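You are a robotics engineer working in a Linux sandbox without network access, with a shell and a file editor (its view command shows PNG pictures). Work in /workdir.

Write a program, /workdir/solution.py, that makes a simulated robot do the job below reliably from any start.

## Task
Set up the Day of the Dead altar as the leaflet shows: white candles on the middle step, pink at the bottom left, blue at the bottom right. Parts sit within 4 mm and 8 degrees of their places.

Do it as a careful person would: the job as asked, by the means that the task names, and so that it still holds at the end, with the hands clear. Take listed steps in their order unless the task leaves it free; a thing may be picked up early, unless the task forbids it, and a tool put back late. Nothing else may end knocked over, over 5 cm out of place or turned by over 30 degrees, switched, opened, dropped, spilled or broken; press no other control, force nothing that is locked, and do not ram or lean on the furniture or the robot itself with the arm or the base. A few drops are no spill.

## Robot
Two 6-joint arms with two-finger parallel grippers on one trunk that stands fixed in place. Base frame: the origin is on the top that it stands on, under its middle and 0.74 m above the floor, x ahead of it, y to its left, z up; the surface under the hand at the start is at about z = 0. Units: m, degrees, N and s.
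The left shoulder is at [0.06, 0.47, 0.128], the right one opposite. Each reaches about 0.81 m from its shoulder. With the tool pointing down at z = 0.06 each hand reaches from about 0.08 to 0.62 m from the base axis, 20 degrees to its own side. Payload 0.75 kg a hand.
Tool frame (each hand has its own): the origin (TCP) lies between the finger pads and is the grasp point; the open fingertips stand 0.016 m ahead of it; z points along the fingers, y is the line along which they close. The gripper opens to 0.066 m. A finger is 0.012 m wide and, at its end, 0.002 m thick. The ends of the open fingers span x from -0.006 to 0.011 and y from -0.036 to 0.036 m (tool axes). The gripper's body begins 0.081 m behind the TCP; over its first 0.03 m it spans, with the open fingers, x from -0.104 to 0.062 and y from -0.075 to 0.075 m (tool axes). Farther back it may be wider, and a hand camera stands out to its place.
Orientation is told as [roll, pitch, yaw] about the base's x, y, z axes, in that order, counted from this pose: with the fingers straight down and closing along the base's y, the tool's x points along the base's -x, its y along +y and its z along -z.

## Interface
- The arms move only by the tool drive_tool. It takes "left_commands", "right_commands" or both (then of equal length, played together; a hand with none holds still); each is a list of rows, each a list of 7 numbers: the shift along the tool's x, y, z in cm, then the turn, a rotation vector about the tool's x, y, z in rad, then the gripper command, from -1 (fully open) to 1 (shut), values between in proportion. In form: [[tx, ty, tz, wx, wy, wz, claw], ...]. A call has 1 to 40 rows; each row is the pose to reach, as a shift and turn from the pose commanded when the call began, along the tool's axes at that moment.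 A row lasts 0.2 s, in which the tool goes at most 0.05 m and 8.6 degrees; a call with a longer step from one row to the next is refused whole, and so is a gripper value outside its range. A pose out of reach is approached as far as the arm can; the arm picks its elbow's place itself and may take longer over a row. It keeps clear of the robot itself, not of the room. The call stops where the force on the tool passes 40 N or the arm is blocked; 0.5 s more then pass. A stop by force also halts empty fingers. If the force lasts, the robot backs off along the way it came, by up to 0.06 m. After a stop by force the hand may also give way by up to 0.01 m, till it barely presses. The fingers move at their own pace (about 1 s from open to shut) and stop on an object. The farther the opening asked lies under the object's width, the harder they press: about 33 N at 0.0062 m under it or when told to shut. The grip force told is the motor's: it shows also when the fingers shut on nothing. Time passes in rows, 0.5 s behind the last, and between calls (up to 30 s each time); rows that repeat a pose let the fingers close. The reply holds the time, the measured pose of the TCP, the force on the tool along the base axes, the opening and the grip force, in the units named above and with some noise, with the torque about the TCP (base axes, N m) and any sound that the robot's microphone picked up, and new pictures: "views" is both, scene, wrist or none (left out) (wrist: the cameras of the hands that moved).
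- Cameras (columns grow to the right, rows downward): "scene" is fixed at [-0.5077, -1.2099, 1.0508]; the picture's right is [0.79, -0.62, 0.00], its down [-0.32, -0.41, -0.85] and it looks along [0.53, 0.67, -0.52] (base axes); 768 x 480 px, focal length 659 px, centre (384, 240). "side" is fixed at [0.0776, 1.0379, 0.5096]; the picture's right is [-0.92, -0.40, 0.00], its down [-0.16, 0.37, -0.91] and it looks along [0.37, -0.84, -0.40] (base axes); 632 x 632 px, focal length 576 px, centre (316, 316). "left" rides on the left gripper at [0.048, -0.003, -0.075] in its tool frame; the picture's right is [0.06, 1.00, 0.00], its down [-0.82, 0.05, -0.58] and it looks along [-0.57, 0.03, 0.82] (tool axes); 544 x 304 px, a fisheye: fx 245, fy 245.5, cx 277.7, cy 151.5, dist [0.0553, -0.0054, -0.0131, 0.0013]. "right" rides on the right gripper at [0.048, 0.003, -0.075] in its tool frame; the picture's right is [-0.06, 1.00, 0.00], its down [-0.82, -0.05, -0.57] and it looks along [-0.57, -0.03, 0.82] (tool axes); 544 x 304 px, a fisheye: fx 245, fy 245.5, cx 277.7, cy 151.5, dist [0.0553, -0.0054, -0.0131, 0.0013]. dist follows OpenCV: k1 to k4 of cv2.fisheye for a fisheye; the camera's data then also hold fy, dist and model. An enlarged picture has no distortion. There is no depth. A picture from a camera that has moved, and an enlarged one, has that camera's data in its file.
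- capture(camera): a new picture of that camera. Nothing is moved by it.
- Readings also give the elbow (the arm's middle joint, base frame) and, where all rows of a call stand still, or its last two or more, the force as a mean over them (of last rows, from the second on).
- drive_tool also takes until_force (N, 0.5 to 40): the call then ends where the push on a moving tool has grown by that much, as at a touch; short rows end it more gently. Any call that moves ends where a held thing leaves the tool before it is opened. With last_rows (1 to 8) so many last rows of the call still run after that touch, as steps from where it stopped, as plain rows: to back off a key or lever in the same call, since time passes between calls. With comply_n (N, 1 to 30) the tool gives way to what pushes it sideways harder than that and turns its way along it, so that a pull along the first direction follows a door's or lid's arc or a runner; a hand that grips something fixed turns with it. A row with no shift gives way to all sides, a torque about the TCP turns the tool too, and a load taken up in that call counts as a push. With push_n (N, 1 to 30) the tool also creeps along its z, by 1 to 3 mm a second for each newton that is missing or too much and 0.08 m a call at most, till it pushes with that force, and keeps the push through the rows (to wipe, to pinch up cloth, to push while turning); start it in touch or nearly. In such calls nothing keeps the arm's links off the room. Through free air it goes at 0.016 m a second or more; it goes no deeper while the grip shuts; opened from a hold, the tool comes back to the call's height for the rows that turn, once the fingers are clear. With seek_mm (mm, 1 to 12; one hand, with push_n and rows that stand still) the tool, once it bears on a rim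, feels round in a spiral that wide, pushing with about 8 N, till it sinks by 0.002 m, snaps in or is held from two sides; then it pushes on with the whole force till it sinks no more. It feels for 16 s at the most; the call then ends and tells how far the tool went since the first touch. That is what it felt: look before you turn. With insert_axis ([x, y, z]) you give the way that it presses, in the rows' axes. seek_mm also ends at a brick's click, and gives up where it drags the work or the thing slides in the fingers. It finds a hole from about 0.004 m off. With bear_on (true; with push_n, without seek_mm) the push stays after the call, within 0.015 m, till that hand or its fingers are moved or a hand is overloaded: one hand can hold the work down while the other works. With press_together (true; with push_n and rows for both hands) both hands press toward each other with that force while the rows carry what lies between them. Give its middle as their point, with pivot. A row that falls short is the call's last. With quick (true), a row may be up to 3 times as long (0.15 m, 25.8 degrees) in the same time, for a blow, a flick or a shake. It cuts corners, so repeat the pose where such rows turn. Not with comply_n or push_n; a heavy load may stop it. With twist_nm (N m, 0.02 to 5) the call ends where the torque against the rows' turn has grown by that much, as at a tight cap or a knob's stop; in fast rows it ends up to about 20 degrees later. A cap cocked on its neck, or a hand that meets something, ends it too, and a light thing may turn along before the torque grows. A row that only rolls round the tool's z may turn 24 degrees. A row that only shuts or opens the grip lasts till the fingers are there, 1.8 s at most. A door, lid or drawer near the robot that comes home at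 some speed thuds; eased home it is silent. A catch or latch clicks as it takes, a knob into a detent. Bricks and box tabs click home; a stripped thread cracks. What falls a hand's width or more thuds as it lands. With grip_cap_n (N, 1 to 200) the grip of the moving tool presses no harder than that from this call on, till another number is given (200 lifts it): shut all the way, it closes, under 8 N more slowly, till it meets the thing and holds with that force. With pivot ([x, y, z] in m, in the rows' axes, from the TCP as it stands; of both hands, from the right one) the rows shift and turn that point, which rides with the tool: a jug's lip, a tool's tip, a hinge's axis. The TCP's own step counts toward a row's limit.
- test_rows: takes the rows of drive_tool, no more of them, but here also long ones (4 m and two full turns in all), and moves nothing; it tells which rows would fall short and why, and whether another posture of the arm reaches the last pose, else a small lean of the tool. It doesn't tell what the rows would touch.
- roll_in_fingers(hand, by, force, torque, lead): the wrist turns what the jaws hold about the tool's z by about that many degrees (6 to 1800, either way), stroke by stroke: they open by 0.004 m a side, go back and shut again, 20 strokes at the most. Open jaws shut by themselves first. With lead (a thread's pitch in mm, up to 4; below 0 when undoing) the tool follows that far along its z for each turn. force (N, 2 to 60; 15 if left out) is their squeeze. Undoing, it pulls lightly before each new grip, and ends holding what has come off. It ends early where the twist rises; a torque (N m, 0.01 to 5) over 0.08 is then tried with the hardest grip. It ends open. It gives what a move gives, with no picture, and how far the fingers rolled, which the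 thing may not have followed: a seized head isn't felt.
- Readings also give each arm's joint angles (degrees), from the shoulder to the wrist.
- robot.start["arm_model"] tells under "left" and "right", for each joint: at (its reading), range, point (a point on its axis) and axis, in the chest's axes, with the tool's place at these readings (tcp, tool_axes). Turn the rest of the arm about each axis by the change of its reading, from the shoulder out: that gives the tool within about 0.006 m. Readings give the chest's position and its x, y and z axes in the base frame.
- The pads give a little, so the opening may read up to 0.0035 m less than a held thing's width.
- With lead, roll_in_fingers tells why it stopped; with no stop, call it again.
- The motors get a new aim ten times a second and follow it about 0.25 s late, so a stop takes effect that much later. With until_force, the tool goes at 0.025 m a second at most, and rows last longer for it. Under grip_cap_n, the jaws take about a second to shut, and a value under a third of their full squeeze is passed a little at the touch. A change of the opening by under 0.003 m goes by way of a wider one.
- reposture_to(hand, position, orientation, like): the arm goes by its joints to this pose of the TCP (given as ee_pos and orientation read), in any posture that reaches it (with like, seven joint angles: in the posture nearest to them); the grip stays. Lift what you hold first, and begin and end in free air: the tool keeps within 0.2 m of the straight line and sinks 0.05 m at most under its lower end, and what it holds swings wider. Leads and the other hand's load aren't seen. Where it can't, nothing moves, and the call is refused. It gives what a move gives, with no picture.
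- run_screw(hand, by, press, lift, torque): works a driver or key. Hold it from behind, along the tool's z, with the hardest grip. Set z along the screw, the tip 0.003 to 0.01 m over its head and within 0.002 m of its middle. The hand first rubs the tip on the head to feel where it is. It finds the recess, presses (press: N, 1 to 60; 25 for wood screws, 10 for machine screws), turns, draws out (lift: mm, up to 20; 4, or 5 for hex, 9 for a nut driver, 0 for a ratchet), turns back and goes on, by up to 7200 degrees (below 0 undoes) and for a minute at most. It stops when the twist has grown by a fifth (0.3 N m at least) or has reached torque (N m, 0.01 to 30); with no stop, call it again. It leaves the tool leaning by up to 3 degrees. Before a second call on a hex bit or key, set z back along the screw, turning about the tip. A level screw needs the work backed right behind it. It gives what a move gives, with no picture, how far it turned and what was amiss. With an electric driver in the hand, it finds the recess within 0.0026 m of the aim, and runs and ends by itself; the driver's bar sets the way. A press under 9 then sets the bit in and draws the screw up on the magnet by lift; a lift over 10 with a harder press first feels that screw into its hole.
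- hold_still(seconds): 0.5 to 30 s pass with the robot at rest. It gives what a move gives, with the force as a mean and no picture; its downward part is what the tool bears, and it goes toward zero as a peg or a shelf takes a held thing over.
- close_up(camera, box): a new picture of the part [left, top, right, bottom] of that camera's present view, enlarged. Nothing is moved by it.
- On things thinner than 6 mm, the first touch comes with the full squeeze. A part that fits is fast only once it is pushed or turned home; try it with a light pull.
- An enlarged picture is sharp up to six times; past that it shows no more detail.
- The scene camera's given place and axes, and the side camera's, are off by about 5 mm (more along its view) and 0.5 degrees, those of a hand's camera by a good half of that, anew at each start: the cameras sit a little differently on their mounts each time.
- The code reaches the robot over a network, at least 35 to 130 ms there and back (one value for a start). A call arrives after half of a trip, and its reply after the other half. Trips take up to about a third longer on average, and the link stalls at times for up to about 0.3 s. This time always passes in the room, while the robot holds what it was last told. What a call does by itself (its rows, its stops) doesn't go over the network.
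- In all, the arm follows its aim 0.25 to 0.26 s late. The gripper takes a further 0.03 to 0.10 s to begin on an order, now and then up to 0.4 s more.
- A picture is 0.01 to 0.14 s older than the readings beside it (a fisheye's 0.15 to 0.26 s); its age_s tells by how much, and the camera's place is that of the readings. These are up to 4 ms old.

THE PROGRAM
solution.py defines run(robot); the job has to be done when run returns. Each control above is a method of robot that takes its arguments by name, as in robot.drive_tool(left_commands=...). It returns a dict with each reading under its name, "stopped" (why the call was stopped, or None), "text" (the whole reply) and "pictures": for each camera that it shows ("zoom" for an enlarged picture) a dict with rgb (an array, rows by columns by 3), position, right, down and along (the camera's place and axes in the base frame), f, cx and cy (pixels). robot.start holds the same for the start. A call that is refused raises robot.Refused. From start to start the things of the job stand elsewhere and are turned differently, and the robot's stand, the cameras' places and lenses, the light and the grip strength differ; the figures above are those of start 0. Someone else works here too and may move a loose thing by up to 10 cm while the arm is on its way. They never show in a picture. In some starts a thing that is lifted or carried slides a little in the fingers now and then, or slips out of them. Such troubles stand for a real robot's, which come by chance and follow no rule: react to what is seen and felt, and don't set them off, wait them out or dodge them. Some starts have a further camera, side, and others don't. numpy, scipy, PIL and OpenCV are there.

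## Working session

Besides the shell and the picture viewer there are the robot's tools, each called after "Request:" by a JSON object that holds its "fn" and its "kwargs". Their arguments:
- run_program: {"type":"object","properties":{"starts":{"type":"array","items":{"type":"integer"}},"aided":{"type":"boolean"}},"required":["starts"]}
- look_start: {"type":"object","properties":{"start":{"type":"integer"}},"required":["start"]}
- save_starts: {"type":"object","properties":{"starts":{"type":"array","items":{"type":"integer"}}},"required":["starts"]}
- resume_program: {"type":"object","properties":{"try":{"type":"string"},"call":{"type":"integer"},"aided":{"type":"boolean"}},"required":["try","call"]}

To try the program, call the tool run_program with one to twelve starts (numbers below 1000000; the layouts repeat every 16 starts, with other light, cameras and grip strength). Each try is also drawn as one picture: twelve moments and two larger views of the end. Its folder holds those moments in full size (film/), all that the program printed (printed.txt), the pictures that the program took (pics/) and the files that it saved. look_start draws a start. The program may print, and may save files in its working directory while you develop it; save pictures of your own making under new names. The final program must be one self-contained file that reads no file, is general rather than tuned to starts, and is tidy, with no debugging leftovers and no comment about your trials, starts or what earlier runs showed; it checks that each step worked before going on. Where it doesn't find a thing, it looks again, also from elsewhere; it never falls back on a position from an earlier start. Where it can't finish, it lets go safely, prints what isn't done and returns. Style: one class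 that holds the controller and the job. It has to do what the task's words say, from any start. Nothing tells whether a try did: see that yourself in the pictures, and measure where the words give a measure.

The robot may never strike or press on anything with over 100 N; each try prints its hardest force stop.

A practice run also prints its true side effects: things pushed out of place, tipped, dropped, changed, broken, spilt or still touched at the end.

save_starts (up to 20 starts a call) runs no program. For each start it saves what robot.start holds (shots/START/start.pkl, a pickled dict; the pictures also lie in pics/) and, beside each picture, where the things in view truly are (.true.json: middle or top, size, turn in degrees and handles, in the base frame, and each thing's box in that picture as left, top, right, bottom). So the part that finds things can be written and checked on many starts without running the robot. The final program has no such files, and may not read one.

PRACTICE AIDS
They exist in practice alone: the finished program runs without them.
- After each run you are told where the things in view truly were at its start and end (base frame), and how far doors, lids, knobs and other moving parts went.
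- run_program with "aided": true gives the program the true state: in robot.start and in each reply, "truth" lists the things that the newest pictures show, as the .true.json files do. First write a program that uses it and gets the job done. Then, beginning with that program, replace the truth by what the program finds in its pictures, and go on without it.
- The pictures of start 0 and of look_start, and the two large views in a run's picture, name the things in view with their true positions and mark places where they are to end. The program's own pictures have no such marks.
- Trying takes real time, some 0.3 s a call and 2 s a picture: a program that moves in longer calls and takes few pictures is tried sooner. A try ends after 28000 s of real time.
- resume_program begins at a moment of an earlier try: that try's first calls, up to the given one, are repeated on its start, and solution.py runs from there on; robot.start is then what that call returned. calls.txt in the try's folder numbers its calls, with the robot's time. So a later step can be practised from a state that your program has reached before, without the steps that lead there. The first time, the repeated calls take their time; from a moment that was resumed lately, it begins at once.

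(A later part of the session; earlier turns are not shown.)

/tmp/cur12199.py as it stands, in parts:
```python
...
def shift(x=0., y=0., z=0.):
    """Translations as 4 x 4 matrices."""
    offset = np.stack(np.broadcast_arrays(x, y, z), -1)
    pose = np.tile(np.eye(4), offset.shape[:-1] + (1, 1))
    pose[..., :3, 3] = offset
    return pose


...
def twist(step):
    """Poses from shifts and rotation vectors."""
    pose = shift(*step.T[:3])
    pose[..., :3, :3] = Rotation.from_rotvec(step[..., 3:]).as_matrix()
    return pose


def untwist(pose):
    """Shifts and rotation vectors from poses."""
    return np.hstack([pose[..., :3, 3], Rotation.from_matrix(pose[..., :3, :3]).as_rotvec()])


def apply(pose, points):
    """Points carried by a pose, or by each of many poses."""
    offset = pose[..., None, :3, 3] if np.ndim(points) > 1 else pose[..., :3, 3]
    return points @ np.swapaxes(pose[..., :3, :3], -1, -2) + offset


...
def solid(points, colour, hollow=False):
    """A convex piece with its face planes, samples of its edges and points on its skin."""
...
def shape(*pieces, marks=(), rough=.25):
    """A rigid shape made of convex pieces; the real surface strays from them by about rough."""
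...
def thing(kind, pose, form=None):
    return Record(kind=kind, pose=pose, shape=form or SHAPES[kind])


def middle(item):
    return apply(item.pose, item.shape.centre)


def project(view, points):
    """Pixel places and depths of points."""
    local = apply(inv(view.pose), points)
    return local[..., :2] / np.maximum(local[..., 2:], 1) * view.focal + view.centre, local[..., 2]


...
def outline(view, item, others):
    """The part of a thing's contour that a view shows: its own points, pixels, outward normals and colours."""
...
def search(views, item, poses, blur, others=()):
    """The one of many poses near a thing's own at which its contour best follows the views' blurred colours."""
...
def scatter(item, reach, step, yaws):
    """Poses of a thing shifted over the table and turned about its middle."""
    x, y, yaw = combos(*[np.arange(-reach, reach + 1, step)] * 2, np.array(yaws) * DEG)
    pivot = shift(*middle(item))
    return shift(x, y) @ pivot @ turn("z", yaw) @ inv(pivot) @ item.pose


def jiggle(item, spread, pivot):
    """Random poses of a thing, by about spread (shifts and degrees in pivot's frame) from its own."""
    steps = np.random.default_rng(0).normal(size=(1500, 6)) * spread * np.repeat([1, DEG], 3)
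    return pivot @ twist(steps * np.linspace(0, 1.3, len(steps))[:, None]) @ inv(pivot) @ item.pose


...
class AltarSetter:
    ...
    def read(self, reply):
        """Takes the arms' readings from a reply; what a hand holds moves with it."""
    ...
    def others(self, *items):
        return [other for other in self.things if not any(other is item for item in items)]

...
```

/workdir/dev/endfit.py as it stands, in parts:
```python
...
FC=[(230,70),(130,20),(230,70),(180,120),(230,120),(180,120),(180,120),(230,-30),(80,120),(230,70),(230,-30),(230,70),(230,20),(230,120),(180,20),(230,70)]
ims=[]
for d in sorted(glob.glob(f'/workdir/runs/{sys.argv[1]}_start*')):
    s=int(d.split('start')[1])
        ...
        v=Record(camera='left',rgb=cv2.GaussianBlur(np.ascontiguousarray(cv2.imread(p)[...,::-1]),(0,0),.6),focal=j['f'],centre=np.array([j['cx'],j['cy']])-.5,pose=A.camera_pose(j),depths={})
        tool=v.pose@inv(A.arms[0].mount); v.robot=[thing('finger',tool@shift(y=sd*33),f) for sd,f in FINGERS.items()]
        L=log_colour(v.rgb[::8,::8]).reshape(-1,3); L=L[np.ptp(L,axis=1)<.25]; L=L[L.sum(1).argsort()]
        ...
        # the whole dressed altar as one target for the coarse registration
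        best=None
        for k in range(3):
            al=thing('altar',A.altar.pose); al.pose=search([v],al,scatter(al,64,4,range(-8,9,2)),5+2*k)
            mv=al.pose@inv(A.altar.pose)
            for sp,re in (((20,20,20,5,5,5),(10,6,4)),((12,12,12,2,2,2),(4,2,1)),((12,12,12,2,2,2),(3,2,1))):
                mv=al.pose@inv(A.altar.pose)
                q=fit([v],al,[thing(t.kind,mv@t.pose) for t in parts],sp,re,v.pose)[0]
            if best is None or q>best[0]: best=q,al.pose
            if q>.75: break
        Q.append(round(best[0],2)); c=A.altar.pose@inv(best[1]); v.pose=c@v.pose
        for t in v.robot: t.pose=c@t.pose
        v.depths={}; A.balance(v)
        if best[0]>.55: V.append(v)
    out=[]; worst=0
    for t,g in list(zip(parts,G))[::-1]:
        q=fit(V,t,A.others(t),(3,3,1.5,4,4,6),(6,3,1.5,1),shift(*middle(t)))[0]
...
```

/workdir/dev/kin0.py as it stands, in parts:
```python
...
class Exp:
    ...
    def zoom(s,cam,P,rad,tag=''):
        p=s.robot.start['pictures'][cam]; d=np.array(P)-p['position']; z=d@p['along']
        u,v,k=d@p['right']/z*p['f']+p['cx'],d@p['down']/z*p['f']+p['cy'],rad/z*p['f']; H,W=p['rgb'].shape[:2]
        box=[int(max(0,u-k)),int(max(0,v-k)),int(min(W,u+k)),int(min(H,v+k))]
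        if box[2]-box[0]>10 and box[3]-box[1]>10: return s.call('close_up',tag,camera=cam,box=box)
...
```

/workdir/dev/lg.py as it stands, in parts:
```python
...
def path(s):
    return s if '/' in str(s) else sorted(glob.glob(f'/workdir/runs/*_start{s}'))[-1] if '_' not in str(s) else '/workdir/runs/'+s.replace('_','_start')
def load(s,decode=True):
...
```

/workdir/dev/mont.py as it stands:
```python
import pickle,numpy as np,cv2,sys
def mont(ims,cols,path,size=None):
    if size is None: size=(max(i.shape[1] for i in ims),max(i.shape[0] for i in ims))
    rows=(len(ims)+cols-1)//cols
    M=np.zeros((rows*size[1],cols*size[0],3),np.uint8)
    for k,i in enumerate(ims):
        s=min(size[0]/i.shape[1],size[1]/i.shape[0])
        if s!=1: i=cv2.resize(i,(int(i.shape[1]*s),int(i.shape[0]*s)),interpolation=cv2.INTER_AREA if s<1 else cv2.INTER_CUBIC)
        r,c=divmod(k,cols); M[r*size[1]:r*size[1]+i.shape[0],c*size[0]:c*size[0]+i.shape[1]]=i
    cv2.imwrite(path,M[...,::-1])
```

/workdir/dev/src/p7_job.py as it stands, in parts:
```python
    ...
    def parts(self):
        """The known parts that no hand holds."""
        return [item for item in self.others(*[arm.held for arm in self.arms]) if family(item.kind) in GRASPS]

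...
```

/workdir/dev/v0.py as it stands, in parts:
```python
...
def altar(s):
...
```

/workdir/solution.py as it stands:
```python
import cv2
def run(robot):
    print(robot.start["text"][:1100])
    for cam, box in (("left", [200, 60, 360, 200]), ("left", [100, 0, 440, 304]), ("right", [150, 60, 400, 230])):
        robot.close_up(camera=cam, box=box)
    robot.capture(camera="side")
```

Request:
{"fn": "resume_program", "kwargs": {"try": "034_start327", "call": 233, "aided": true}}

```text
start 327: the program ran to its end; ended at 602 s after 4 calls; force stops 1, the hardest at 40 N; side effects: none; picture: runs/036_start327/film.png
truly, at the start (base frame, m): wooden cross middle [0.552, -0.365, 0.084], turned -86.0 degrees; clay candlestick middle [0.146, 0.252, 0.022], turned 54.0 degrees; altar candle middle [0.472, -0.295, 0.052], turned -86.0 degrees; clay candlestick middle [0.148, 0.35, 0.022], turned -149.0 degrees; altar candle middle [0.479, -0.395, 0.052], turned -86.0 degrees; clay candlestick middle [0.276, 0.181, 0.022], turned 69.0 degrees; altar candle middle [0.482, -0.445, 0.052], turned -86.0 degrees; clay candlestick middle [0.406, 0.473, 0.022], turned -127.0 degrees; altar candle middle [0.476, -0.345, 0.052], turned -86.0 degrees; bud vase middle [0.062, 0.244, 0.029], turned 23.0 degrees; paper marigold middle [0.562, -0.196, 0.014], turned 176.0 degrees; bud vase middle [0.389, 0.191, 0.029], turned 52.0 degrees; paper marigold middle [0.364, -0.379, 0.014], turned 149.0 degrees; cane arch middle [0.523, 0.322, 0.117], turned -97.0 degrees; vine ring middle [0.641, -0.077, 0.008], turned 155.0 degrees; gourd bowl middle [0.251, -0.347, 0.021], turned -50.0 degrees
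truly, at the end (base frame, m): wooden cross middle [0.46, -0.03, 0.136], turned -90.0 degrees; clay candlestick middle [0.146, 0.252, 0.022], turned 54.0 degrees; altar candle middle [0.472, -0.295, 0.052], turned -86.0 degrees; clay candlestick middle [0.148, 0.35, 0.022], turned -149.0 degrees; altar candle middle [0.479, -0.395, 0.052], turned -86.0 degrees; clay candlestick middle [0.276, 0.181, 0.022], turned 69.0 degrees; altar candle middle [0.482, -0.445, 0.052], turned -86.0 degrees; clay candlestick middle [0.406, 0.473, 0.022], turned -127.0 degrees; altar candle middle [0.476, -0.345, 0.052], turned -86.0 degrees; bud vase middle [0.453, 0.04, 0.12], turned -62.0 degrees; paper marigold middle [0.451, -0.101, 0.157], turned 106.0 degrees; bud vase middle [0.452, -0.101, 0.12], turned 155.0 degrees; paper marigold middle [0.453, 0.041, 0.157], turned 90.0 degrees; cane arch middle [0.487, -0.03, 0.169], turned -90.0 degrees; vine ring middle [0.376, -0.028, 0.067], turned 117.0 degrees; gourd bowl middle [0.251, -0.347, 0.021], turned -50.0 degrees
time: 601.4
left_ee_pos: [0.3563, 0.1175, 0.2589]
left_orientation: [34.8, -20.7, -138.6]
left_wrist_force: [1.4, -1.0, 1.2]
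left_wrist_torque: [0.07, 0.07, -0.06]
left_width: 0.0658
left_grasp_force: 0.0
left_joint angles: [40.9, -1.8, 0.0, 95.1, 26.3, 55.2, -100.2]
left_elbow: [0.098, 0.437, 0.4301]
right_ee_pos: [0.3734, -0.0548, 0.083]
right_orientation: [-0.7, -33.2, 1.7]
right_wrist_force: [-2.0, -2.8, 1.5]
right_wrist_torque: [-0.09, 0.05, -0.07]
right_width: 0.0252
right_grasp_force: 0.1
right_joint angles: [63.8, 26.4, 0.0, 87.2, -36.2, 55.9, 80.2]
right_elbow: [0.1421, -0.302, 0.3701]
right joints allow a turn about the tool's z of: [90.0, -250.0]
chest position: [-0.0, -0.0002, 0.1281]
chest axes: [[1.0, 0.0, 0.0], [0.0, 1.0, 0.0], [0.0, 0.0, 1.0]]
stops so far: 1, the hardest at 40 N
stopped in row 5 (right hand): the force on the tool passed its limit at 40 N (the readings are from after the stop); the commanded pose is now the measured one
```

```bash
cd /workdir/dev; cp final_v2.py ../solution.py; python - <<'EOF'
import glob,cv2
from mont import mont
ims=[cv2.imread(p)[...,::-1] for r in ('035','036') for p in sorted(glob.glob(f'/workdir/runs/{r}_start327/pics/*zoom.png'))[-3:]]
mont(ims,3,'/tmp/a.png',(600,480))
EOF
cat lg.py
```

```text
import pickle,cv2,glob,numpy as np
from mont import mont
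def path(s):
    return s if '/' in str(s) else sorted(glob.glob(f'/workdir/runs/*_start{s}'))[-1] if '_' not in str(s) else '/workdir/runs/'+s.replace('_','_start')
def load(s,decode=True):
    L=[]; f=open(path(s)+'/log.pkl','rb')
    while True:
        try: e=pickle.load(f)
        except Exception: break
        if decode:
            for p in (e[2].get('pictures') or {}).values(): p['rgb']=cv2.imdecode(p['rgb'],1)
        L.append(e)
    return L
def pics(L): return [(i,kw['camera'],list(r['pictures'].values())[0]) for i,(n,kw,r) in enumerate(L) if n in('close_up','capture') and 'pictures' in r]
```

View /tmp/a.png

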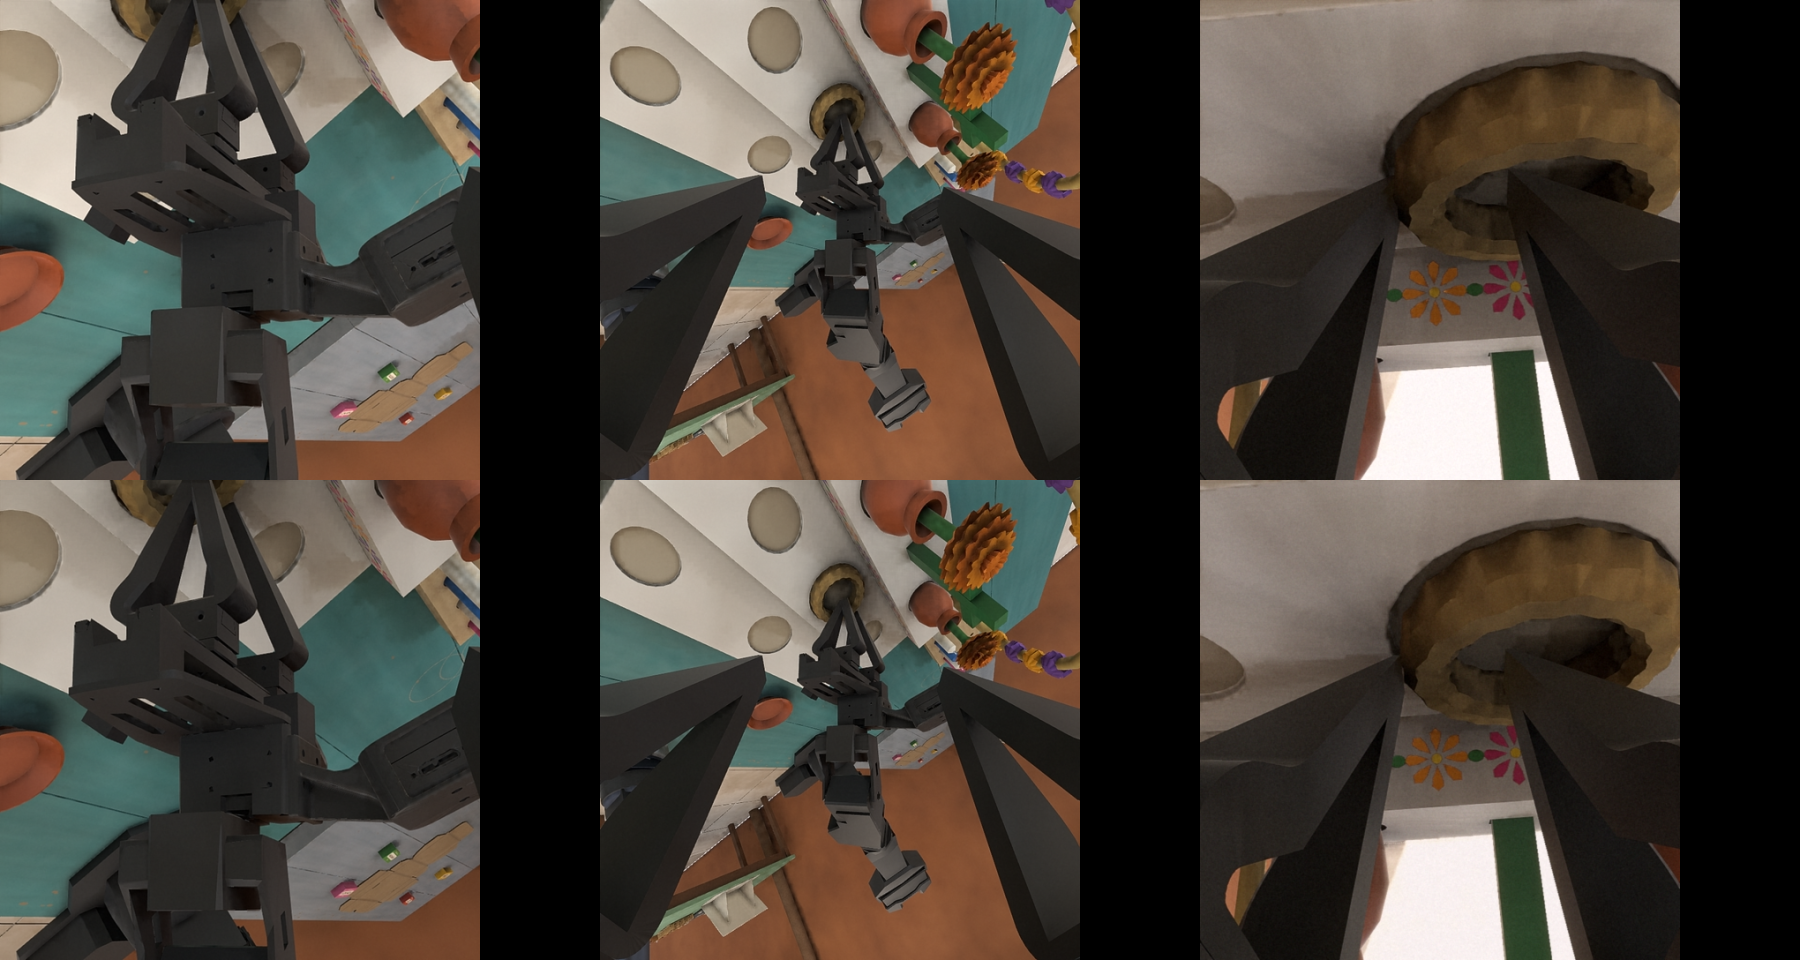

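```bash
cd /workdir/dev; python - <<'EOF'
import lg,glob,re,numpy as np,collections
np.set_printoptions(precision=1,suppress=True,linewidth=200)
D=collections.defaultdict(list)
for d in sorted(glob.glob('/workdir/runs/02[468]_start*')):
    try: L=lg.load(d,False)
    except Exception: continue
    for l in open(d+'/notes.txt'):
        if '  placed' in l:
            n=int(l.split()[0]); kind=l.split(']')[-1].strip()
            name,kw,r=L[n-3]
            if name!='drive_tool': continue
            a=[k for k in kw if k.endswith('commands')][0].split('_')[0]
            f=r.get(a+'_mean force',r[a+'_wrist_force']); f0=L[n-4][2].get(a+'_wrist_force',[0]); f2=L[n-2][2].get(a+'_wrist_force',[0])
            D[kind].append((np.linalg.norm(f0),np.linalg.norm(f),np.linalg.norm(f2)))
for k,v in D.items(): v=np.array(v); print('%-13s'%k,len(v),'median',np.median(v,0),'max',v.max(0))
EOF
grep -l "passed its limit" /workdir/runs/02*/notes.txt | tr '\n' ' '
```

```text
arch          36 median [0.  2.6 9.8] max [ 0.   8.  11.9]
cross         36 median [0.  1.6 4. ] max [ 0.   7.2 12.9]
vase          72 median [9.5 2.5 4. ] max [15.4 15.3 13.7]
marigold      83 median [0.  2.6 4. ] max [21.9  7.4 11.7]
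ring          45 median [8.9 2.4 4. ] max [20.9 10.  12.7]
bowl          37 median [6.1 2.8 8.2] max [ 9.8  7.6 12.5]
candlestick   151 median [12.3  3.   3.9] max [21.6 11.  14.3]
white candle  73 median [8.9 3.  8. ] max [14.1  7.7 13.3]
pink candle   36 median [10.8  4.9  4.2] max [14.6 10.1 11.7]
blue candle   36 median [7.2 1.7 3.2] max [8.2 5.2 6.2]
plate         41 median [9.4 2.2 3.9] max [19.   5.   5.4]
tamal         40 median [5.4 1.7 3.9] max [13.4  6.5  6.3]
/workdir/runs/026_start88/notes.txt 
```

```bash
cd /workdir/dev; python - <<'EOF'
s=open('endfit.py').read()
a=s.index("        best=None"); b=s.index("        Q.append")
s=s[:a]+'''        best=None
        for k in range(10):
            D=thing('dressed',A.altar.pose,DRESSED); D.pose=search([v],D,scatter(D,64,4,range(-8,9,2)),7)
            pv=shift(*middle(D)); rg=np.random.default_rng(k)
            if k: D.pose=pv@twist(rg.normal(size=6)*np.r_[4,4,8,2*DEG,2*DEG,DEG])@inv(pv)@D.pose
            for sp,bl in (((8,8,12,3,3,3),6),((4,4,6,1.5,1.5,1.5),4),((2,2,3,1,1,1),2.5)):
                D.pose=search([v],D,jiggle(D,sp,pv),bl)
            fit([v],D,[],(20,20,20,5,5,5),(10,8,6,4,3,2),pv)
            al=thing('altar',D.pose)
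            for re in ((4,2,1),(3,2,1)):
                mv=al.pose@inv(A.altar.pose)
                q=fit([v],al,[thing(t.kind,mv@t.pose) for t in parts],(12,12,12,2,2,2),re,v.pose)[0]
            if best is None or q>best[0]: best=q,al.pose
            if q>.88: break
'''+s[b:]
s=s.replace("ims=[]\n","""_G=[]
for k,b,p,_ in LEAFLET: _G.append((np.eye(4) if b is None else _G[b])@shift(*p))
DRESSED=shape(*SHAPES['altar'].pieces,*[solid(apply(g,pc.corners),pc.colour) for l,g in zip(LEAFLET[1:16],_G[1:]) for pc in SHAPES[l[0]].pieces],rough=.8)
""").replace("if best[0]>.55","if best[0]>.85")
open('endfit.py','w').write(s)
EOF
python - 034 < endfit.py > /tmp/e34.txt 2>&1 & python - 030 < endfit.py > /tmp/e30.txt 2>&1; wait; python - 029 < endfit.py > /tmp/e29.txt 2>&1; cat /tmp/e29.txt /tmp/e30.txt /tmp/e34.txt
```

```text
200 [0.96 0.67 0.79] tamal 1.4mm 3.9deg q0.85 plate 1.1mm 0.5deg q0.97 | max tilt 3.9 candlestick | colours W W P B [0.97 0.98 0.92 0.96]
201 [0.98 0.68 0.86] tamal 1.3mm 2.8deg q0.82 plate 1.5mm 1.1deg q0.88 | max tilt 2.8 bowl | colours W W P B [0.87 0.91 0.87 0.96]
202 [0.98 0.74 0.85] tamal 3.8mm 2.6deg q0.92 plate 2.4mm 2.2deg q0.72 | max tilt 4.1 candlestick | colours W W P B [0.65 0.89 0.83 0.93]
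203 [0.86 0.79 0.57] tamal 2.2mm 1.3deg q0.96 plate 1.9mm 0.4deg q1.00 | max tilt 3.8 candlestick | colours W W P B [0.98 0.98 0.9  0.99]
204 [0.98 0.78 0.79] tamal 2.0mm 2.4deg q0.81 plate 2.0mm 1.6deg q0.77 | max tilt 4.3 candlestick | colours W W P B [0.83 1.   0.92 0.97]
205 [0.98 0.85 0.65] tamal 0.6mm 2.5deg q0.87 plate 0.6mm 1.4deg q0.77 | max tilt 3.7 candlestick | colours W W P B [0.91 0.97 0.91 0.99]
206 [0.98 0.78 0.72] tamal 2.6mm 1.2deg q0.69 plate 2.1mm 0.5deg q0.99 | max tilt 2.6 candlestick | colours W W P B [0.77 0.97 0.88 0.99]
207 [0.99 0.7  0.73] tamal 2.3mm 0.4deg q0.91 plate 1.9mm 1.3deg q0.75 | max tilt 3.2 candlestick | colours W W P B [0.85 0.99 0.92 0.97]
208 [0.99 0.69 0.83] tamal 2.4mm 0.9deg q0.83 plate 1.1mm 1.3deg q0.73 | max tilt 4.8 candlestick | colours W W P B [0.74 0.95 0.92 0.97]
209 [0.98 0.82 0.75] tamal 1.9mm 1.5deg q0.81 plate 1.4mm 0.3deg q0.92 | max tilt 4.6 candlestick | colours W W P B [0.93 0.98 0.94 0.97]
210 [0.97 0.6  0.64] tamal 1.5mm 3.0deg q0.77 plate 2.2mm 1.4deg q0.72 | max tilt 3.3 candlestick | colours W W P B [0.81 0.96 0.92 0.97]
211 [0.95 0.7  0.75] tamal 3.1mm 1.7deg q0.81 plate 1.8mm 0.9deg q0.75 | max tilt 3.1 candlestick | colours W W P B [0.89 0.99  nan 0.97]
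212 [0.98 0.65 0.82] tamal 2.8mm 1.9deg q0.90 plate 0.9mm 0.6deg q0.99 | max tilt 4.6 candlestick | colours W W P B [0.94 0.99 0.92 0.99]
213 [0.99 0.79 0.84] tamal 0.8mm 0.2deg q0.68 plate 1.7mm 0.5deg q0.85 | max tilt 3.1 marigold | colours W W P B [0.89 0.99  nan 0.98]
214 [0.97 0.71 0.83] tamal 3.7mm 0.2deg q0.80 plate 2.5mm 1.4deg q0.81 | max tilt 4.1 candlestick | colours W W P B [0.98 1.    nan 0.95]
215 [1.   0.85 0.87] tamal 1.2mm 0.4deg q0.80 plate 1.2mm 0.9deg q0.97 | max tilt 4.6 candlestick | colours W W P B [0.77 0.9  0.83 0.95]
228 [0.98 0.79 0.76] tamal 4.4mm 1.5deg q0.77 plate 2.1mm 2.2deg q0.69 | max tilt 3.0 candlestick | colours W W P B [0.91 0.99 0.92 0.97]
229 [0.98 0.78 0.83] tamal 3.4mm 2.3deg q0.74 plate 1.9mm 0.9deg q0.74 | max tilt 2.8 candlestick | colours W W P B [0.9  0.99  nan 0.98]
230 [0.98 0.72 0.8 ] tamal 0.7mm 1.4deg q0.83 plate 1.1mm 1.3deg q0.75 | max tilt 4.1 candlestick | colours W W P B [0.85 0.98  nan 0.97]
231 [0.97 0.75 0.87] tamal 1.6mm 3.9deg q0.81 plate 1.7mm 0.8deg q0.90 | max tilt 3.1 marigold | colours W W P B [0.84 0.95 0.83 0.96]
244 [0.98 0.66 0.82] tamal 2.6mm 2.1deg q0.86 plate 1.3mm 0.1deg q0.99 | max tilt 3.5 candlestick | colours W W P B [0.89 0.97 0.91 0.99]
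245 [0.99 0.77 0.83] tamal 3.0mm 2.0deg q0.87 plate 1.5mm 1.2deg q0.81 | max tilt 4.0 candlestick | colours W W P B [0.85 0.98  nan 0.97]
246 [1.   0.79 0.81] tamal 1.6mm 0.6deg q0.85 plate 1.3mm 1.1deg q0.90 | max tilt 4.3 candlestick | colours W W P B [0.89 0.99  nan 0.98]
247 [0.97 0.85 0.87] tamal 1.6mm 1.5deg q0.88 plate 1.2mm 1.5deg q0.87 | max tilt 3.7 candlestick | colours W W P B [0.79 0.86 0.83 0.95]
320 [0.99 0.67 0.78] tamal 1.8mm 1.2deg q0.85 plate 0.7mm 1.1deg q0.81 | max tilt 4.5 candlestick | colours W W P B [0.9  0.98 0.9  0.97]
321 [0.96 0.78 0.85] tamal 3.2mm 2.5deg q0.89 plate 2.2mm 1.1deg q0.71 | max tilt 4.2 candlestick | colours W W P B [0.95 0.99 0.89 0.95]
322 [0.97 0.68 0.69] tamal 2.3mm 0.9deg q0.87 plate 1.7mm 1.3deg q0.73 | max tilt 4.7 candlestick | colours W W P B [0.93 0.99 0.93 0.97]
323 [0.96 0.66 0.77] tamal 1.0mm 1.4deg q0.81 plate 0.6mm 0.2deg q0.97 | max tilt 3.5 candlestick | colours W W P B [0.89 0.99  nan 0.98]
324 [0.98 0.81 0.89] tamal 0.6mm 1.6deg q0.83 plate 1.2mm 0.6deg q0.82 | max tilt 4.7 bowl | colours W W P B [0.85 0.88 0.83 0.93]
325 [0.98 0.73 0.84] tamal 2.7mm 2.9deg q0.87 plate 1.8mm 0.1deg q0.92 | max tilt 3.6 candlestick | colours W W P B [0.85 0.95  nan 0.98]
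326 [0.98 0.74 0.83] tamal 2.6mm 2.6deg q0.85 plate 1.2mm 0.1deg q0.95 | max tilt 3.3 candlestick | colours W W P B [0.89 1.    nan 0.98]
327 [0.99 0.73 0.86] tamal 1.3mm 0.6deg q0.84 plate 0.9mm 0.6deg q0.88 | max tilt 3.2 marigold | colours W W P B [0.84 0.97 0.83 0.95]
328 [0.97 0.72 0.88] tamal 1.1mm 0.5deg q0.81 plate 0.9mm 0.8deg q0.95 | max tilt 3.6 candlestick | colours W W P B [0.82 0.81 0.95 0.94]
329 [0.98 0.67 0.82] tamal 1.2mm 1.5deg q0.85 plate 2.2mm 1.4deg q0.82 | max tilt 3.3 candlestick | colours W W P B [0.83 0.98 0.9  0.98]
330 [1.   0.75 0.85] tamal 1.8mm 0.7deg q0.83 plate 2.5mm 1.3deg q0.68 | max tilt 3.7 candlestick | colours W W P B [0.69 0.9  0.84 0.93]
331 [0.99 0.75 0.72] tamal 2.0mm 2.2deg q0.89 plate 1.4mm 1.4deg q0.85 | max tilt 4.4 candlestick | colours W W P B [0.98 0.99 0.91 0.97]
```

```bash
cd /workdir/dev; python - <<'EOF'
s=open('endfit.py').read()
s=s.replace("[-3:]:","[-3:-2]:").replace("A.arms[0].mount","A.arms[int(FC[s%16][1]<0)].mount")
s=s[:s.index("    out=[]; worst=0")]+'''    O={}
    for i in (17,16,7):
        t,g=parts[i],G[i]
        if i==17: t.pose=shift(z=.5)@t.pose
        q=fit(V,t,A.others(t),(4,4,.1,.2,.2,6),(6,3,1.5,1),shift(*middle(t)))[0]
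        O[t.kind]=(middle(t)-apply(g,t.shape.centre))[:2],np.degrees(untwist(inv(g)@t.pose)[5]),q
    print(s,'tamal %.1f mm (from plate %.1f) %.1f deg | plate %.1f |'%(norm(O['tamal'][0]),norm(O['tamal'][0]-O['plate'][0]),O['tamal'][1],norm(O['plate'][0])),O['tamal'][0].round(1),O['plate'][0].round(1),'bowl at',middle(parts[7])[:2].round(1),flush=True)
'''
open('endxy.py','w').write(s)
EOF
python - 034 < endxy.py > /tmp/e34.txt 2>&1 & python - 030 < endxy.py > /tmp/e30.txt 2>&1; wait; python - 029 < endxy.py > /tmp/e29.txt 2>&1; cat /tmp/e29.txt /tmp/e30.txt /tmp/e34.txt
```

```text
200 tamal 2.7 mm (from plate 1.8) -0.6 deg | plate 0.9 | [-1.5  2.3] [-0.4  0.8] bowl at [224.4 120.7]
201 tamal 2.8 mm (from plate 1.5) -2.3 deg | plate 1.4 | [2.8 0.5] [1.3 0.7] bowl at [374.5  72.3]
202 tamal 3.7 mm (from plate 1.8) 1.6 deg | plate 2.1 | [2.  3.2] [1.5 1.5] bowl at [374.4 -30.7]
203 tamal 2.2 mm (from plate 1.2) 0.8 deg | plate 1.9 | [ 1.5 -1.6] [ 1.9 -0.4] bowl at [374.9  70.2]
204 tamal 2.5 mm (from plate 2.0) 2.0 deg | plate 1.8 | [1.4 2. ] [1.8 0.1] bowl at [375.5  18.8]
205 tamal 0.5 mm (from plate 0.7) 2.6 deg | plate 0.3 | [-0.5 -0.1] [ 0.2 -0.1] bowl at [376.  120.8]
206 tamal 2.7 mm (from plate 0.7) -1.1 deg | plate 2.1 | [2.6 0.6] [1.9 0.8] bowl at [324.2  20.4]
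207 tamal 2.5 mm (from plate 0.9) 0.1 deg | plate 1.8 | [2.1 1.5] [1.1 1.5] bowl at [376.2  70.2]
208 tamal 2.3 mm (from plate 1.5) -0.5 deg | plate 1.1 | [ 1.1 -2.1] [-0.1 -1.1] bowl at [375.3  70.4]
209 tamal 1.9 mm (from plate 0.6) -1.4 deg | plate 1.4 | [-0.4  1.9] [-0.3  1.3] bowl at [274.   21.5]
210 tamal 1.8 mm (from plate 0.9) 2.8 deg | plate 2.1 | [0.5 1.7] [1.4 1.5] bowl at [375.6  70.4]
211 tamal 3.7 mm (from plate 2.6) -0.7 deg | plate 1.8 | [3.5 1. ] [1.  1.5] bowl at [326.5 120.5]
212 tamal 3.0 mm (from plate 2.5) -1.7 deg | plate 0.8 | [2.9 0.7] [ 0.7 -0.4] bowl at [374.7 121.7]
213 tamal 0.6 mm (from plate 1.0) 1.0 deg | plate 1.6 | [0.5 0.3] [1.5 0.7] bowl at [325.4 122. ]
214 tamal 4.1 mm (from plate 1.9) 0.5 deg | plate 2.4 | [2.9 3. ] [2.1 1.2] bowl at [325.4 121.7]
215 tamal 1.5 mm (from plate 2.0) 2.6 deg | plate 1.0 | [1.1 1. ] [ 0.4 -0.9] bowl at [376.2 -30. ]
228 tamal 4.7 mm (from plate 3.1) -1.7 deg | plate 1.6 | [4.7 0.1] [1.6 0.3] bowl at [375.2 121.2]
229 tamal 4.1 mm (from plate 2.4) -0.7 deg | plate 1.8 | [3.4 2.4] [1.2 1.4] bowl at [324.9 122.2]
230 tamal 0.9 mm (from plate 1.0) -1.6 deg | plate 1.1 | [0.3 0.8] [-0.6  0.9] bowl at [326.2 120.4]
231 tamal 2.3 mm (from plate 2.2) -1.0 deg | plate 1.5 | [2.2 0.5] [ 0.9 -1.2] bowl at [375.7 -29.3]
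244 tamal 2.7 mm (from plate 1.6) -2.5 deg | plate 1.3 | [ 2.6 -0.8] [1.3 0.1] bowl at [375.5 121.4]
245 tamal 3.2 mm (from plate 2.4) -1.8 deg | plate 1.5 | [3.1 0.8] [0.8 1.3] bowl at [326.5 121.7]
246 tamal 1.8 mm (from plate 2.8) 0.4 deg | plate 1.2 | [ 1.7 -0.6] [-1.2 -0.3] bowl at [325.3 121.8]
247 tamal 1.6 mm (from plate 1.0) 0.5 deg | plate 0.7 | [ 1.1 -1.2] [ 0.6 -0.4] bowl at [376.8 -29.4]
320 tamal 1.9 mm (from plate 1.4) 1.0 deg | plate 0.6 | [-1.1  1.6] [-0.1  0.6] bowl at [374.5  71.2]
321 tamal 3.3 mm (from plate 2.1) -2.6 deg | plate 2.1 | [ 3.3 -0.5] [1.8 1. ] bowl at [276.2  21.1]
322 tamal 2.8 mm (from plate 1.4) -1.6 deg | plate 1.4 | [ 2.7 -0.7] [ 1.4 -0.2] bowl at [375.   70.4]
323 tamal 2.3 mm (from plate 2.6) -2.8 deg | plate 0.4 | [2.3 0.3] [-0.2 -0.4] bowl at [326.5 120.5]
324 tamal 1.9 mm (from plate 1.3) -1.2 deg | plate 1.1 | [1.9 0.3] [0.7 0.8] bowl at [374.9 121.6]
325 tamal 3.0 mm (from plate 1.6) -3.0 deg | plate 1.8 | [2.2 2.1] [0.7 1.7] bowl at [324.5 121.7]
326 tamal 2.9 mm (from plate 3.1) -2.6 deg | plate 1.1 | [2.3 1.7] [-0.6  0.9] bowl at [324.4 121.4]
327 tamal 2.2 mm (from plate 2.1) 2.0 deg | plate 0.9 | [2.2 0.3] [ 0.4 -0.8] bowl at [375.9 -28.4]
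328 tamal 1.9 mm (from plate 1.2) -2.7 deg | plate 0.7 | [1.8 0.6] [0.7 0.1] bowl at [226.1 121.2]
329 tamal 1.3 mm (from plate 1.6) 1.5 deg | plate 1.9 | [0.8 1.1] [ 1.9 -0.1] bowl at [376.6  71. ]
330 tamal 2.0 mm (from plate 0.5) -0.3 deg | plate 2.3 | [2.  0.6] [2.3 0.3] bowl at [375.1 -30.7]
331 tamal 2.3 mm (from plate 2.6) -1.7 deg | plate 1.3 | [ 2.3 -0. ] [0.1 1.3] bowl at [375.   69.9]
```

```bash
cd /workdir/dev; python - <<'EOF'
import lg,collections
for s in ('028_102','031_102','032_96'):
    L=lg.load(s,False); C=collections.Counter()
    for i,(n,kw,r) in enumerate(L):
        for t in r.get('truth') or []: C[n,t.get('name')]+=1
    print(s,dict(C))
for i,(n,kw,r) in enumerate(L[:19]): print(i,n,len(r.get('truth') or []), [k for k in r if k in('truth','pictures')])
print(L[16][2].get('truth',[None])[-1])
EOF
grep -l -i "saucer" /workdir/shots/*/pics/*.true.json | head -3; cat /workdir/shots/*/pics/*.true.json | grep -o '"name": "[^"]*"' | sort | uniq -c
```

```text
028_102 {('start', 'wooden cross'): 1, ('start', 'clay candlestick'): 4, ('start', 'altar candle'): 4, ('start', 'bud vase'): 2, ('start', 'paper marigold'): 2, ('start', 'cane arch'): 1, ('start', 'vine ring'): 1, ('start', 'gourd bowl'): 1, ('reposture_to', 'wooden cross'): 10, ('reposture_to', 'clay candlestick'): 40, ('reposture_to', 'altar candle'): 40, ('reposture_to', 'bud vase'): 20, ('reposture_to', 'paper marigold'): 20, ('reposture_to', 'cane arch'): 10, ('reposture_to', 'vine ring'): 10, ('reposture_to', 'gourd bowl'): 10, ('drive_tool', 'wooden cross'): 335, ('drive_tool', 'clay candlestick'): 1340, ('drive_tool', 'altar candle'): 1340, ('drive_tool', 'bud vase'): 670, ('drive_tool', 'paper marigold'): 670, ('drive_tool', 'cane arch'): 335, ('drive_tool', 'vine ring'): 335, ('drive_tool',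 'gourd bowl'): 335, ('close_up', 'wooden cross'): 146, ('close_up', 'clay candlestick'): 584, ('close_up', 'altar candle'): 584, ('close_up', 'bud vase'): 292, ('close_up', 'paper marigold'): 292, ('close_up', 'cane arch'): 146, ('close_up', 'vine ring'): 146, ('close_up', 'gourd bowl'): 146}
031_102 {('start', 'wooden cross'): 1, ('start', 'clay candlestick'): 4, ('start', 'altar candle'): 4, ('start', 'bud vase'): 2, ('start', 'paper marigold'): 2, ('start', 'cane arch'): 1, ('start', 'vine ring'): 1, ('start', 'gourd bowl'): 1, ('drive_tool', 'wooden cross'): 17, ('drive_tool', 'clay candlestick'): 68, ('drive_tool', 'altar candle'): 68, ('drive_tool', 'bud vase'): 34, ('drive_tool', 'paper marigold'): 34, ('drive_tool', 'cane arch'): 17, ('drive_tool', 'vine ring'): 17, ('drive_tool', 'gourd bowl'): 17, ('close_up', 'wooden cross'): 8, ('close_up', 'clay candlestick'): 32, ('close_up', 'altar candle'): 32, ('close_up', 'bud vase'): 16, ('close_up', 'paper marigold'): 16, ('close_up', 'cane arch'): 8, ('close_up', 'vine ring'): 8, ('close_up', 'gourd bowl'): 8, ('reposture_to', 'wooden cross'): 2, ('reposture_to', 'clay candlestick'): 8, ('reposture_to', 'altar candle'): 8, ('reposture_to', 'bud vase'): 4, ('reposture_to', 'paper marigold'): 4, ('reposture_to', 'cane arch'): 2, ('reposture_to', 'vine ring'): 2, ('reposture_to', 'gourd bowl'): 2}
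032_96 {('start', 'wooden cross'): 1, ('start', 'clay candlestick'): 4, ('start', 'altar candle'): 4, ('start', 'bud vase'): 2, ('start', 'paper marigold'): 2, ('start', 'cane arch'): 1, ('start', 'vine ring'): 1, ('start', 'gourd bowl'): 1, ('drive_tool', 'wooden cross'): 52, ('drive_tool', 'clay candlestick'): 208, ('drive_tool', 'altar candle'): 208, ('drive_tool', 'bud vase'): 104, ('drive_tool', 'paper marigold'): 104, ('drive_tool', 'cane arch'): 52, ('drive_tool', 'vine ring'): 52, ('drive_tool', 'gourd bowl'): 52, ('close_up', 'wooden cross'): 25, ('close_up', 'clay candlestick'): 100, ('close_up', 'altar candle'): 100, ('close_up', 'bud vase'): 50, ('close_up', 'paper marigold'): 50, ('close_up', 'cane arch'): 25, ('close_up', 'vine ring'): 25, ('close_up', 'gourd bowl'): 25}
0 start 16 ['truth', 'pictures']
1 drive_tool 16 ['truth', 'pictures']
2 drive_tool 16 ['truth', 'pictures']
3 close_up 16 ['truth', 'pictures']
4 drive_tool 16 ['truth', 'pictures']
5 drive_tool 16 ['truth', 'pictures']
6 drive_tool 16 ['truth', 'pictures']
7 drive_tool 16 ['truth', 'pictures']
8 close_up 16 ['truth', 'pictures']
9 close_up 16 ['truth', 'pictures']
10 drive_tool 16 ['truth', 'pictures']
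11 drive_tool 16 ['truth', 'pictures']
12 drive_tool 16 ['truth', 'pictures']
13 drive_tool 16 ['truth', 'pictures']
14 drive_tool 16 ['truth', 'pictures']
15 drive_tool 16 ['truth', 'pictures']
16 close_up 16 ['truth', 'pictures']
17 close_up 16 ['truth', 'pictures']
18 drive_tool 16 ['truth', 'pictures']
{'name': 'gourd bowl', 'centre': [0.376, 0.07, 0.088], 'size': [0.078, 0.078, 0.042], 'yaw': 127.0, 'tilt': 1, 'foot_top_z': [0.066, 0.11]}
    256 "name": "altar candle"
    128 "name": "bud vase"
     64 "name": "cane arch"
    256 "name": "clay candlestick"
     64 "name": "gourd bowl"
    128 "name": "paper marigold"
     64 "name": "vine ring"
     64 "name": "wooden cross"
```

```bash
cd /workdir/dev; python - <<'EOF'
s=open('endxy.py').read()
s=s.replace("for d in sorted(glob.glob(f'/workdir/runs/{sys.argv[1]}_start*')):","ims=[]\nfor d in [lg.path(x) for x in sys.argv[1:]]:")
s+='''    v=V[0]; c=project(v,middle(parts[16])[None])[0][0]; Z=7; r=42
    print('  eye',v.pose[:3,3]-middle(parts[17]),'mm/px',norm(v.pose[:3,3]-middle(parts[17]))/v.focal)
    im=cv2.warpAffine(np.ascontiguousarray(cv2.imread(p)[...,::-1]),np.array([[Z,0,(r-c[0])*Z],[0,Z,(r-c[1])*Z]]),(2*r*Z,)*2,flags=cv2.INTER_CUBIC)
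    for t,col in ((thing('tamal',G[17]),(0,255,255)),(parts[17],(255,255,0)),(parts[16],(255,255,0))):
        for u in (outline(v,t,[])[1]-c+r)*Z: cv2.circle(im,tuple(u.round().astype(int).tolist()),1,col,-1)
    ims.append(im)
mont(ims,3,'/tmp/a.png')
'''
open('endov.py','w').write(s)
EOF
python - 030_228 030_214 034_321 < endov.py
```

```text
228 tamal 4.7 mm (from plate 3.1) -1.7 deg | plate 1.6 | [4.7 0.1] [1.6 0.3] bowl at [375.2 121.2]
  eye [ 57.15  66.   379.21] mm/px 1.4508756020659046
214 tamal 4.1 mm (from plate 1.9) 0.5 deg | plate 2.4 | [2.9 3. ] [2.1 1.2] bowl at [325.4 121.7]
  eye [111.45  64.2  377.92] mm/px 1.4884859881505195
321 tamal 3.3 mm (from plate 2.1) -2.6 deg | plate 2.1 | [ 3.3 -0.5] [1.8 1. ] bowl at [276.2  21.1]
  eye [ 84.99  69.21 376.85] mm/px 1.463342867713301
```

View /tmp/a.png

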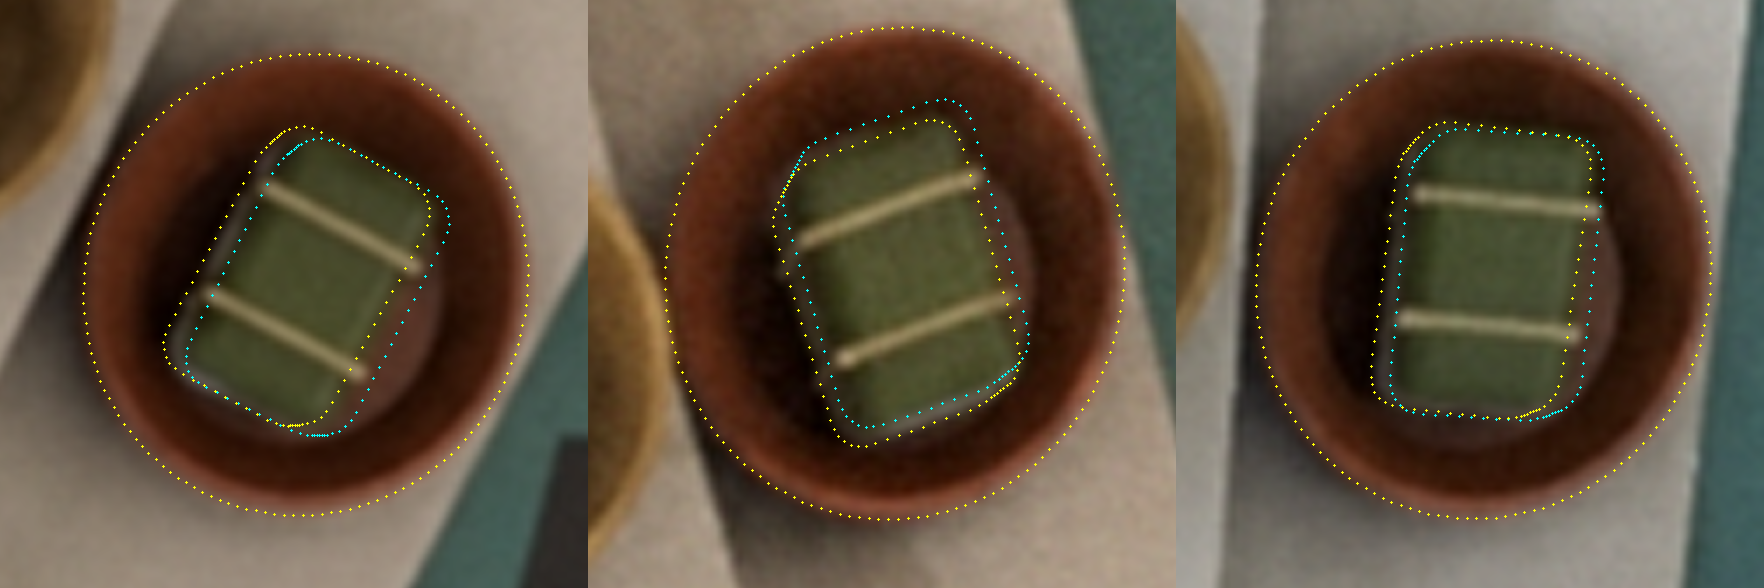

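```bash
cd /workdir/dev; python - 028 < endxy.py 2>&1 | sed 's/tamal.*| \[/[/; s/bowl.*//' > /tmp/e28.txt; python - <<'EOF'
import re,numpy as np
for l in open('/tmp/e28.txt'):
    s=l.split()[0]; L=open(f'/workdir/runs/028_start{s}/notes.txt').read().split('\n'); v=lambda l:np.array(re.search(r'\[(.*?)\]',l).group(1).split(),float)
    t=v([x for x in L if 'placed' in x and x.endswith('tamal')][-1]); p=v([x for x in L if 'placed' in x and x.endswith('plate')][-1])
    print(l.strip(),' in-run',t.round(1),p.round(1))
EOF
for s in 030_start228 030_start214 030_start229 034_start321; do grep close_up ../runs/$s/calls.txt | tail -5 | cut -d' ' -f1 | tr '\n' ' '; echo; done; cat ../runs/030_start228/pics/$(ls ../runs/030_start228/pics | grep zoom.json | tail -3 | head -1)
```

```text
100 [ 2.4 -1.3] [ 0.3 -0.3]  in-run [ 1.4 -1.4  0.8] [0.2 0.1 0.3]
101 [0.3 0.9] [-0.6  2.2]  in-run [-1.4  0.4  0.7] [-0.7  1.8 -0.1]
102 [-0.6  3.6] [ 1.1 -1. ]  in-run [-0.2  2.7  0.4] [ 0.6 -1.   0.5]
103 [0.5 1.9] [ 0.9 -0.1]  in-run [0.2 1.7 0.4] [ 0.3 -0.1  0. ]
104 [4.9 0. ] [2.  0.3]  in-run [ 2.3 -0.4  0.5] [ 1.1  0.2 -0.4]
105 [3.5 1.2] [2.2 0.7]  in-run [1.8 1.1 0.4] [ 1.  -0.   0.3]
106 [1.6 0.7] [ 1.6 -1. ]  in-run [0.3 0.2 0.5] [ 0.6 -1.2 -0.1]
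95 [3.6 0.5] [1.7 0.5]  in-run [1.9 0.8 0.3] [1.  0.5 0.4]
96 [1.3 2.5] [0.8 2. ]  in-run [ 0.1  2.5 -0.9] [1.2 0.1 0.1]
97 [ 3.  -0.6] [-0.   0.3]  in-run [ 0.7 -0.7 -0.2] [ 0.1 -0.1  0.4]
98 [0.9 0.8] [0.4 0.8]  in-run [0.  0.4 0.6] [0.2 0.4 0.3]
99 [1.7 0.2] [1.3 1.6]  in-run [0.6 0.1 0.6] [0.4 0.7 0.1]
469 470 476 478 481 
516 517 523 525 528 
449 450 456 458 461 
405 406 412 414 417 
{"position": [0.3427, 0.1863, 0.4322], "right": [-0.9199, -0.3921, 0.0034], "down": [-0.3845, 0.9039, 0.1875], "along": [-0.0766, 0.1712, -0.9822], "f": 268.2, "cx": 272.3, "cy": 386.1, "age_s": 0.245}
```

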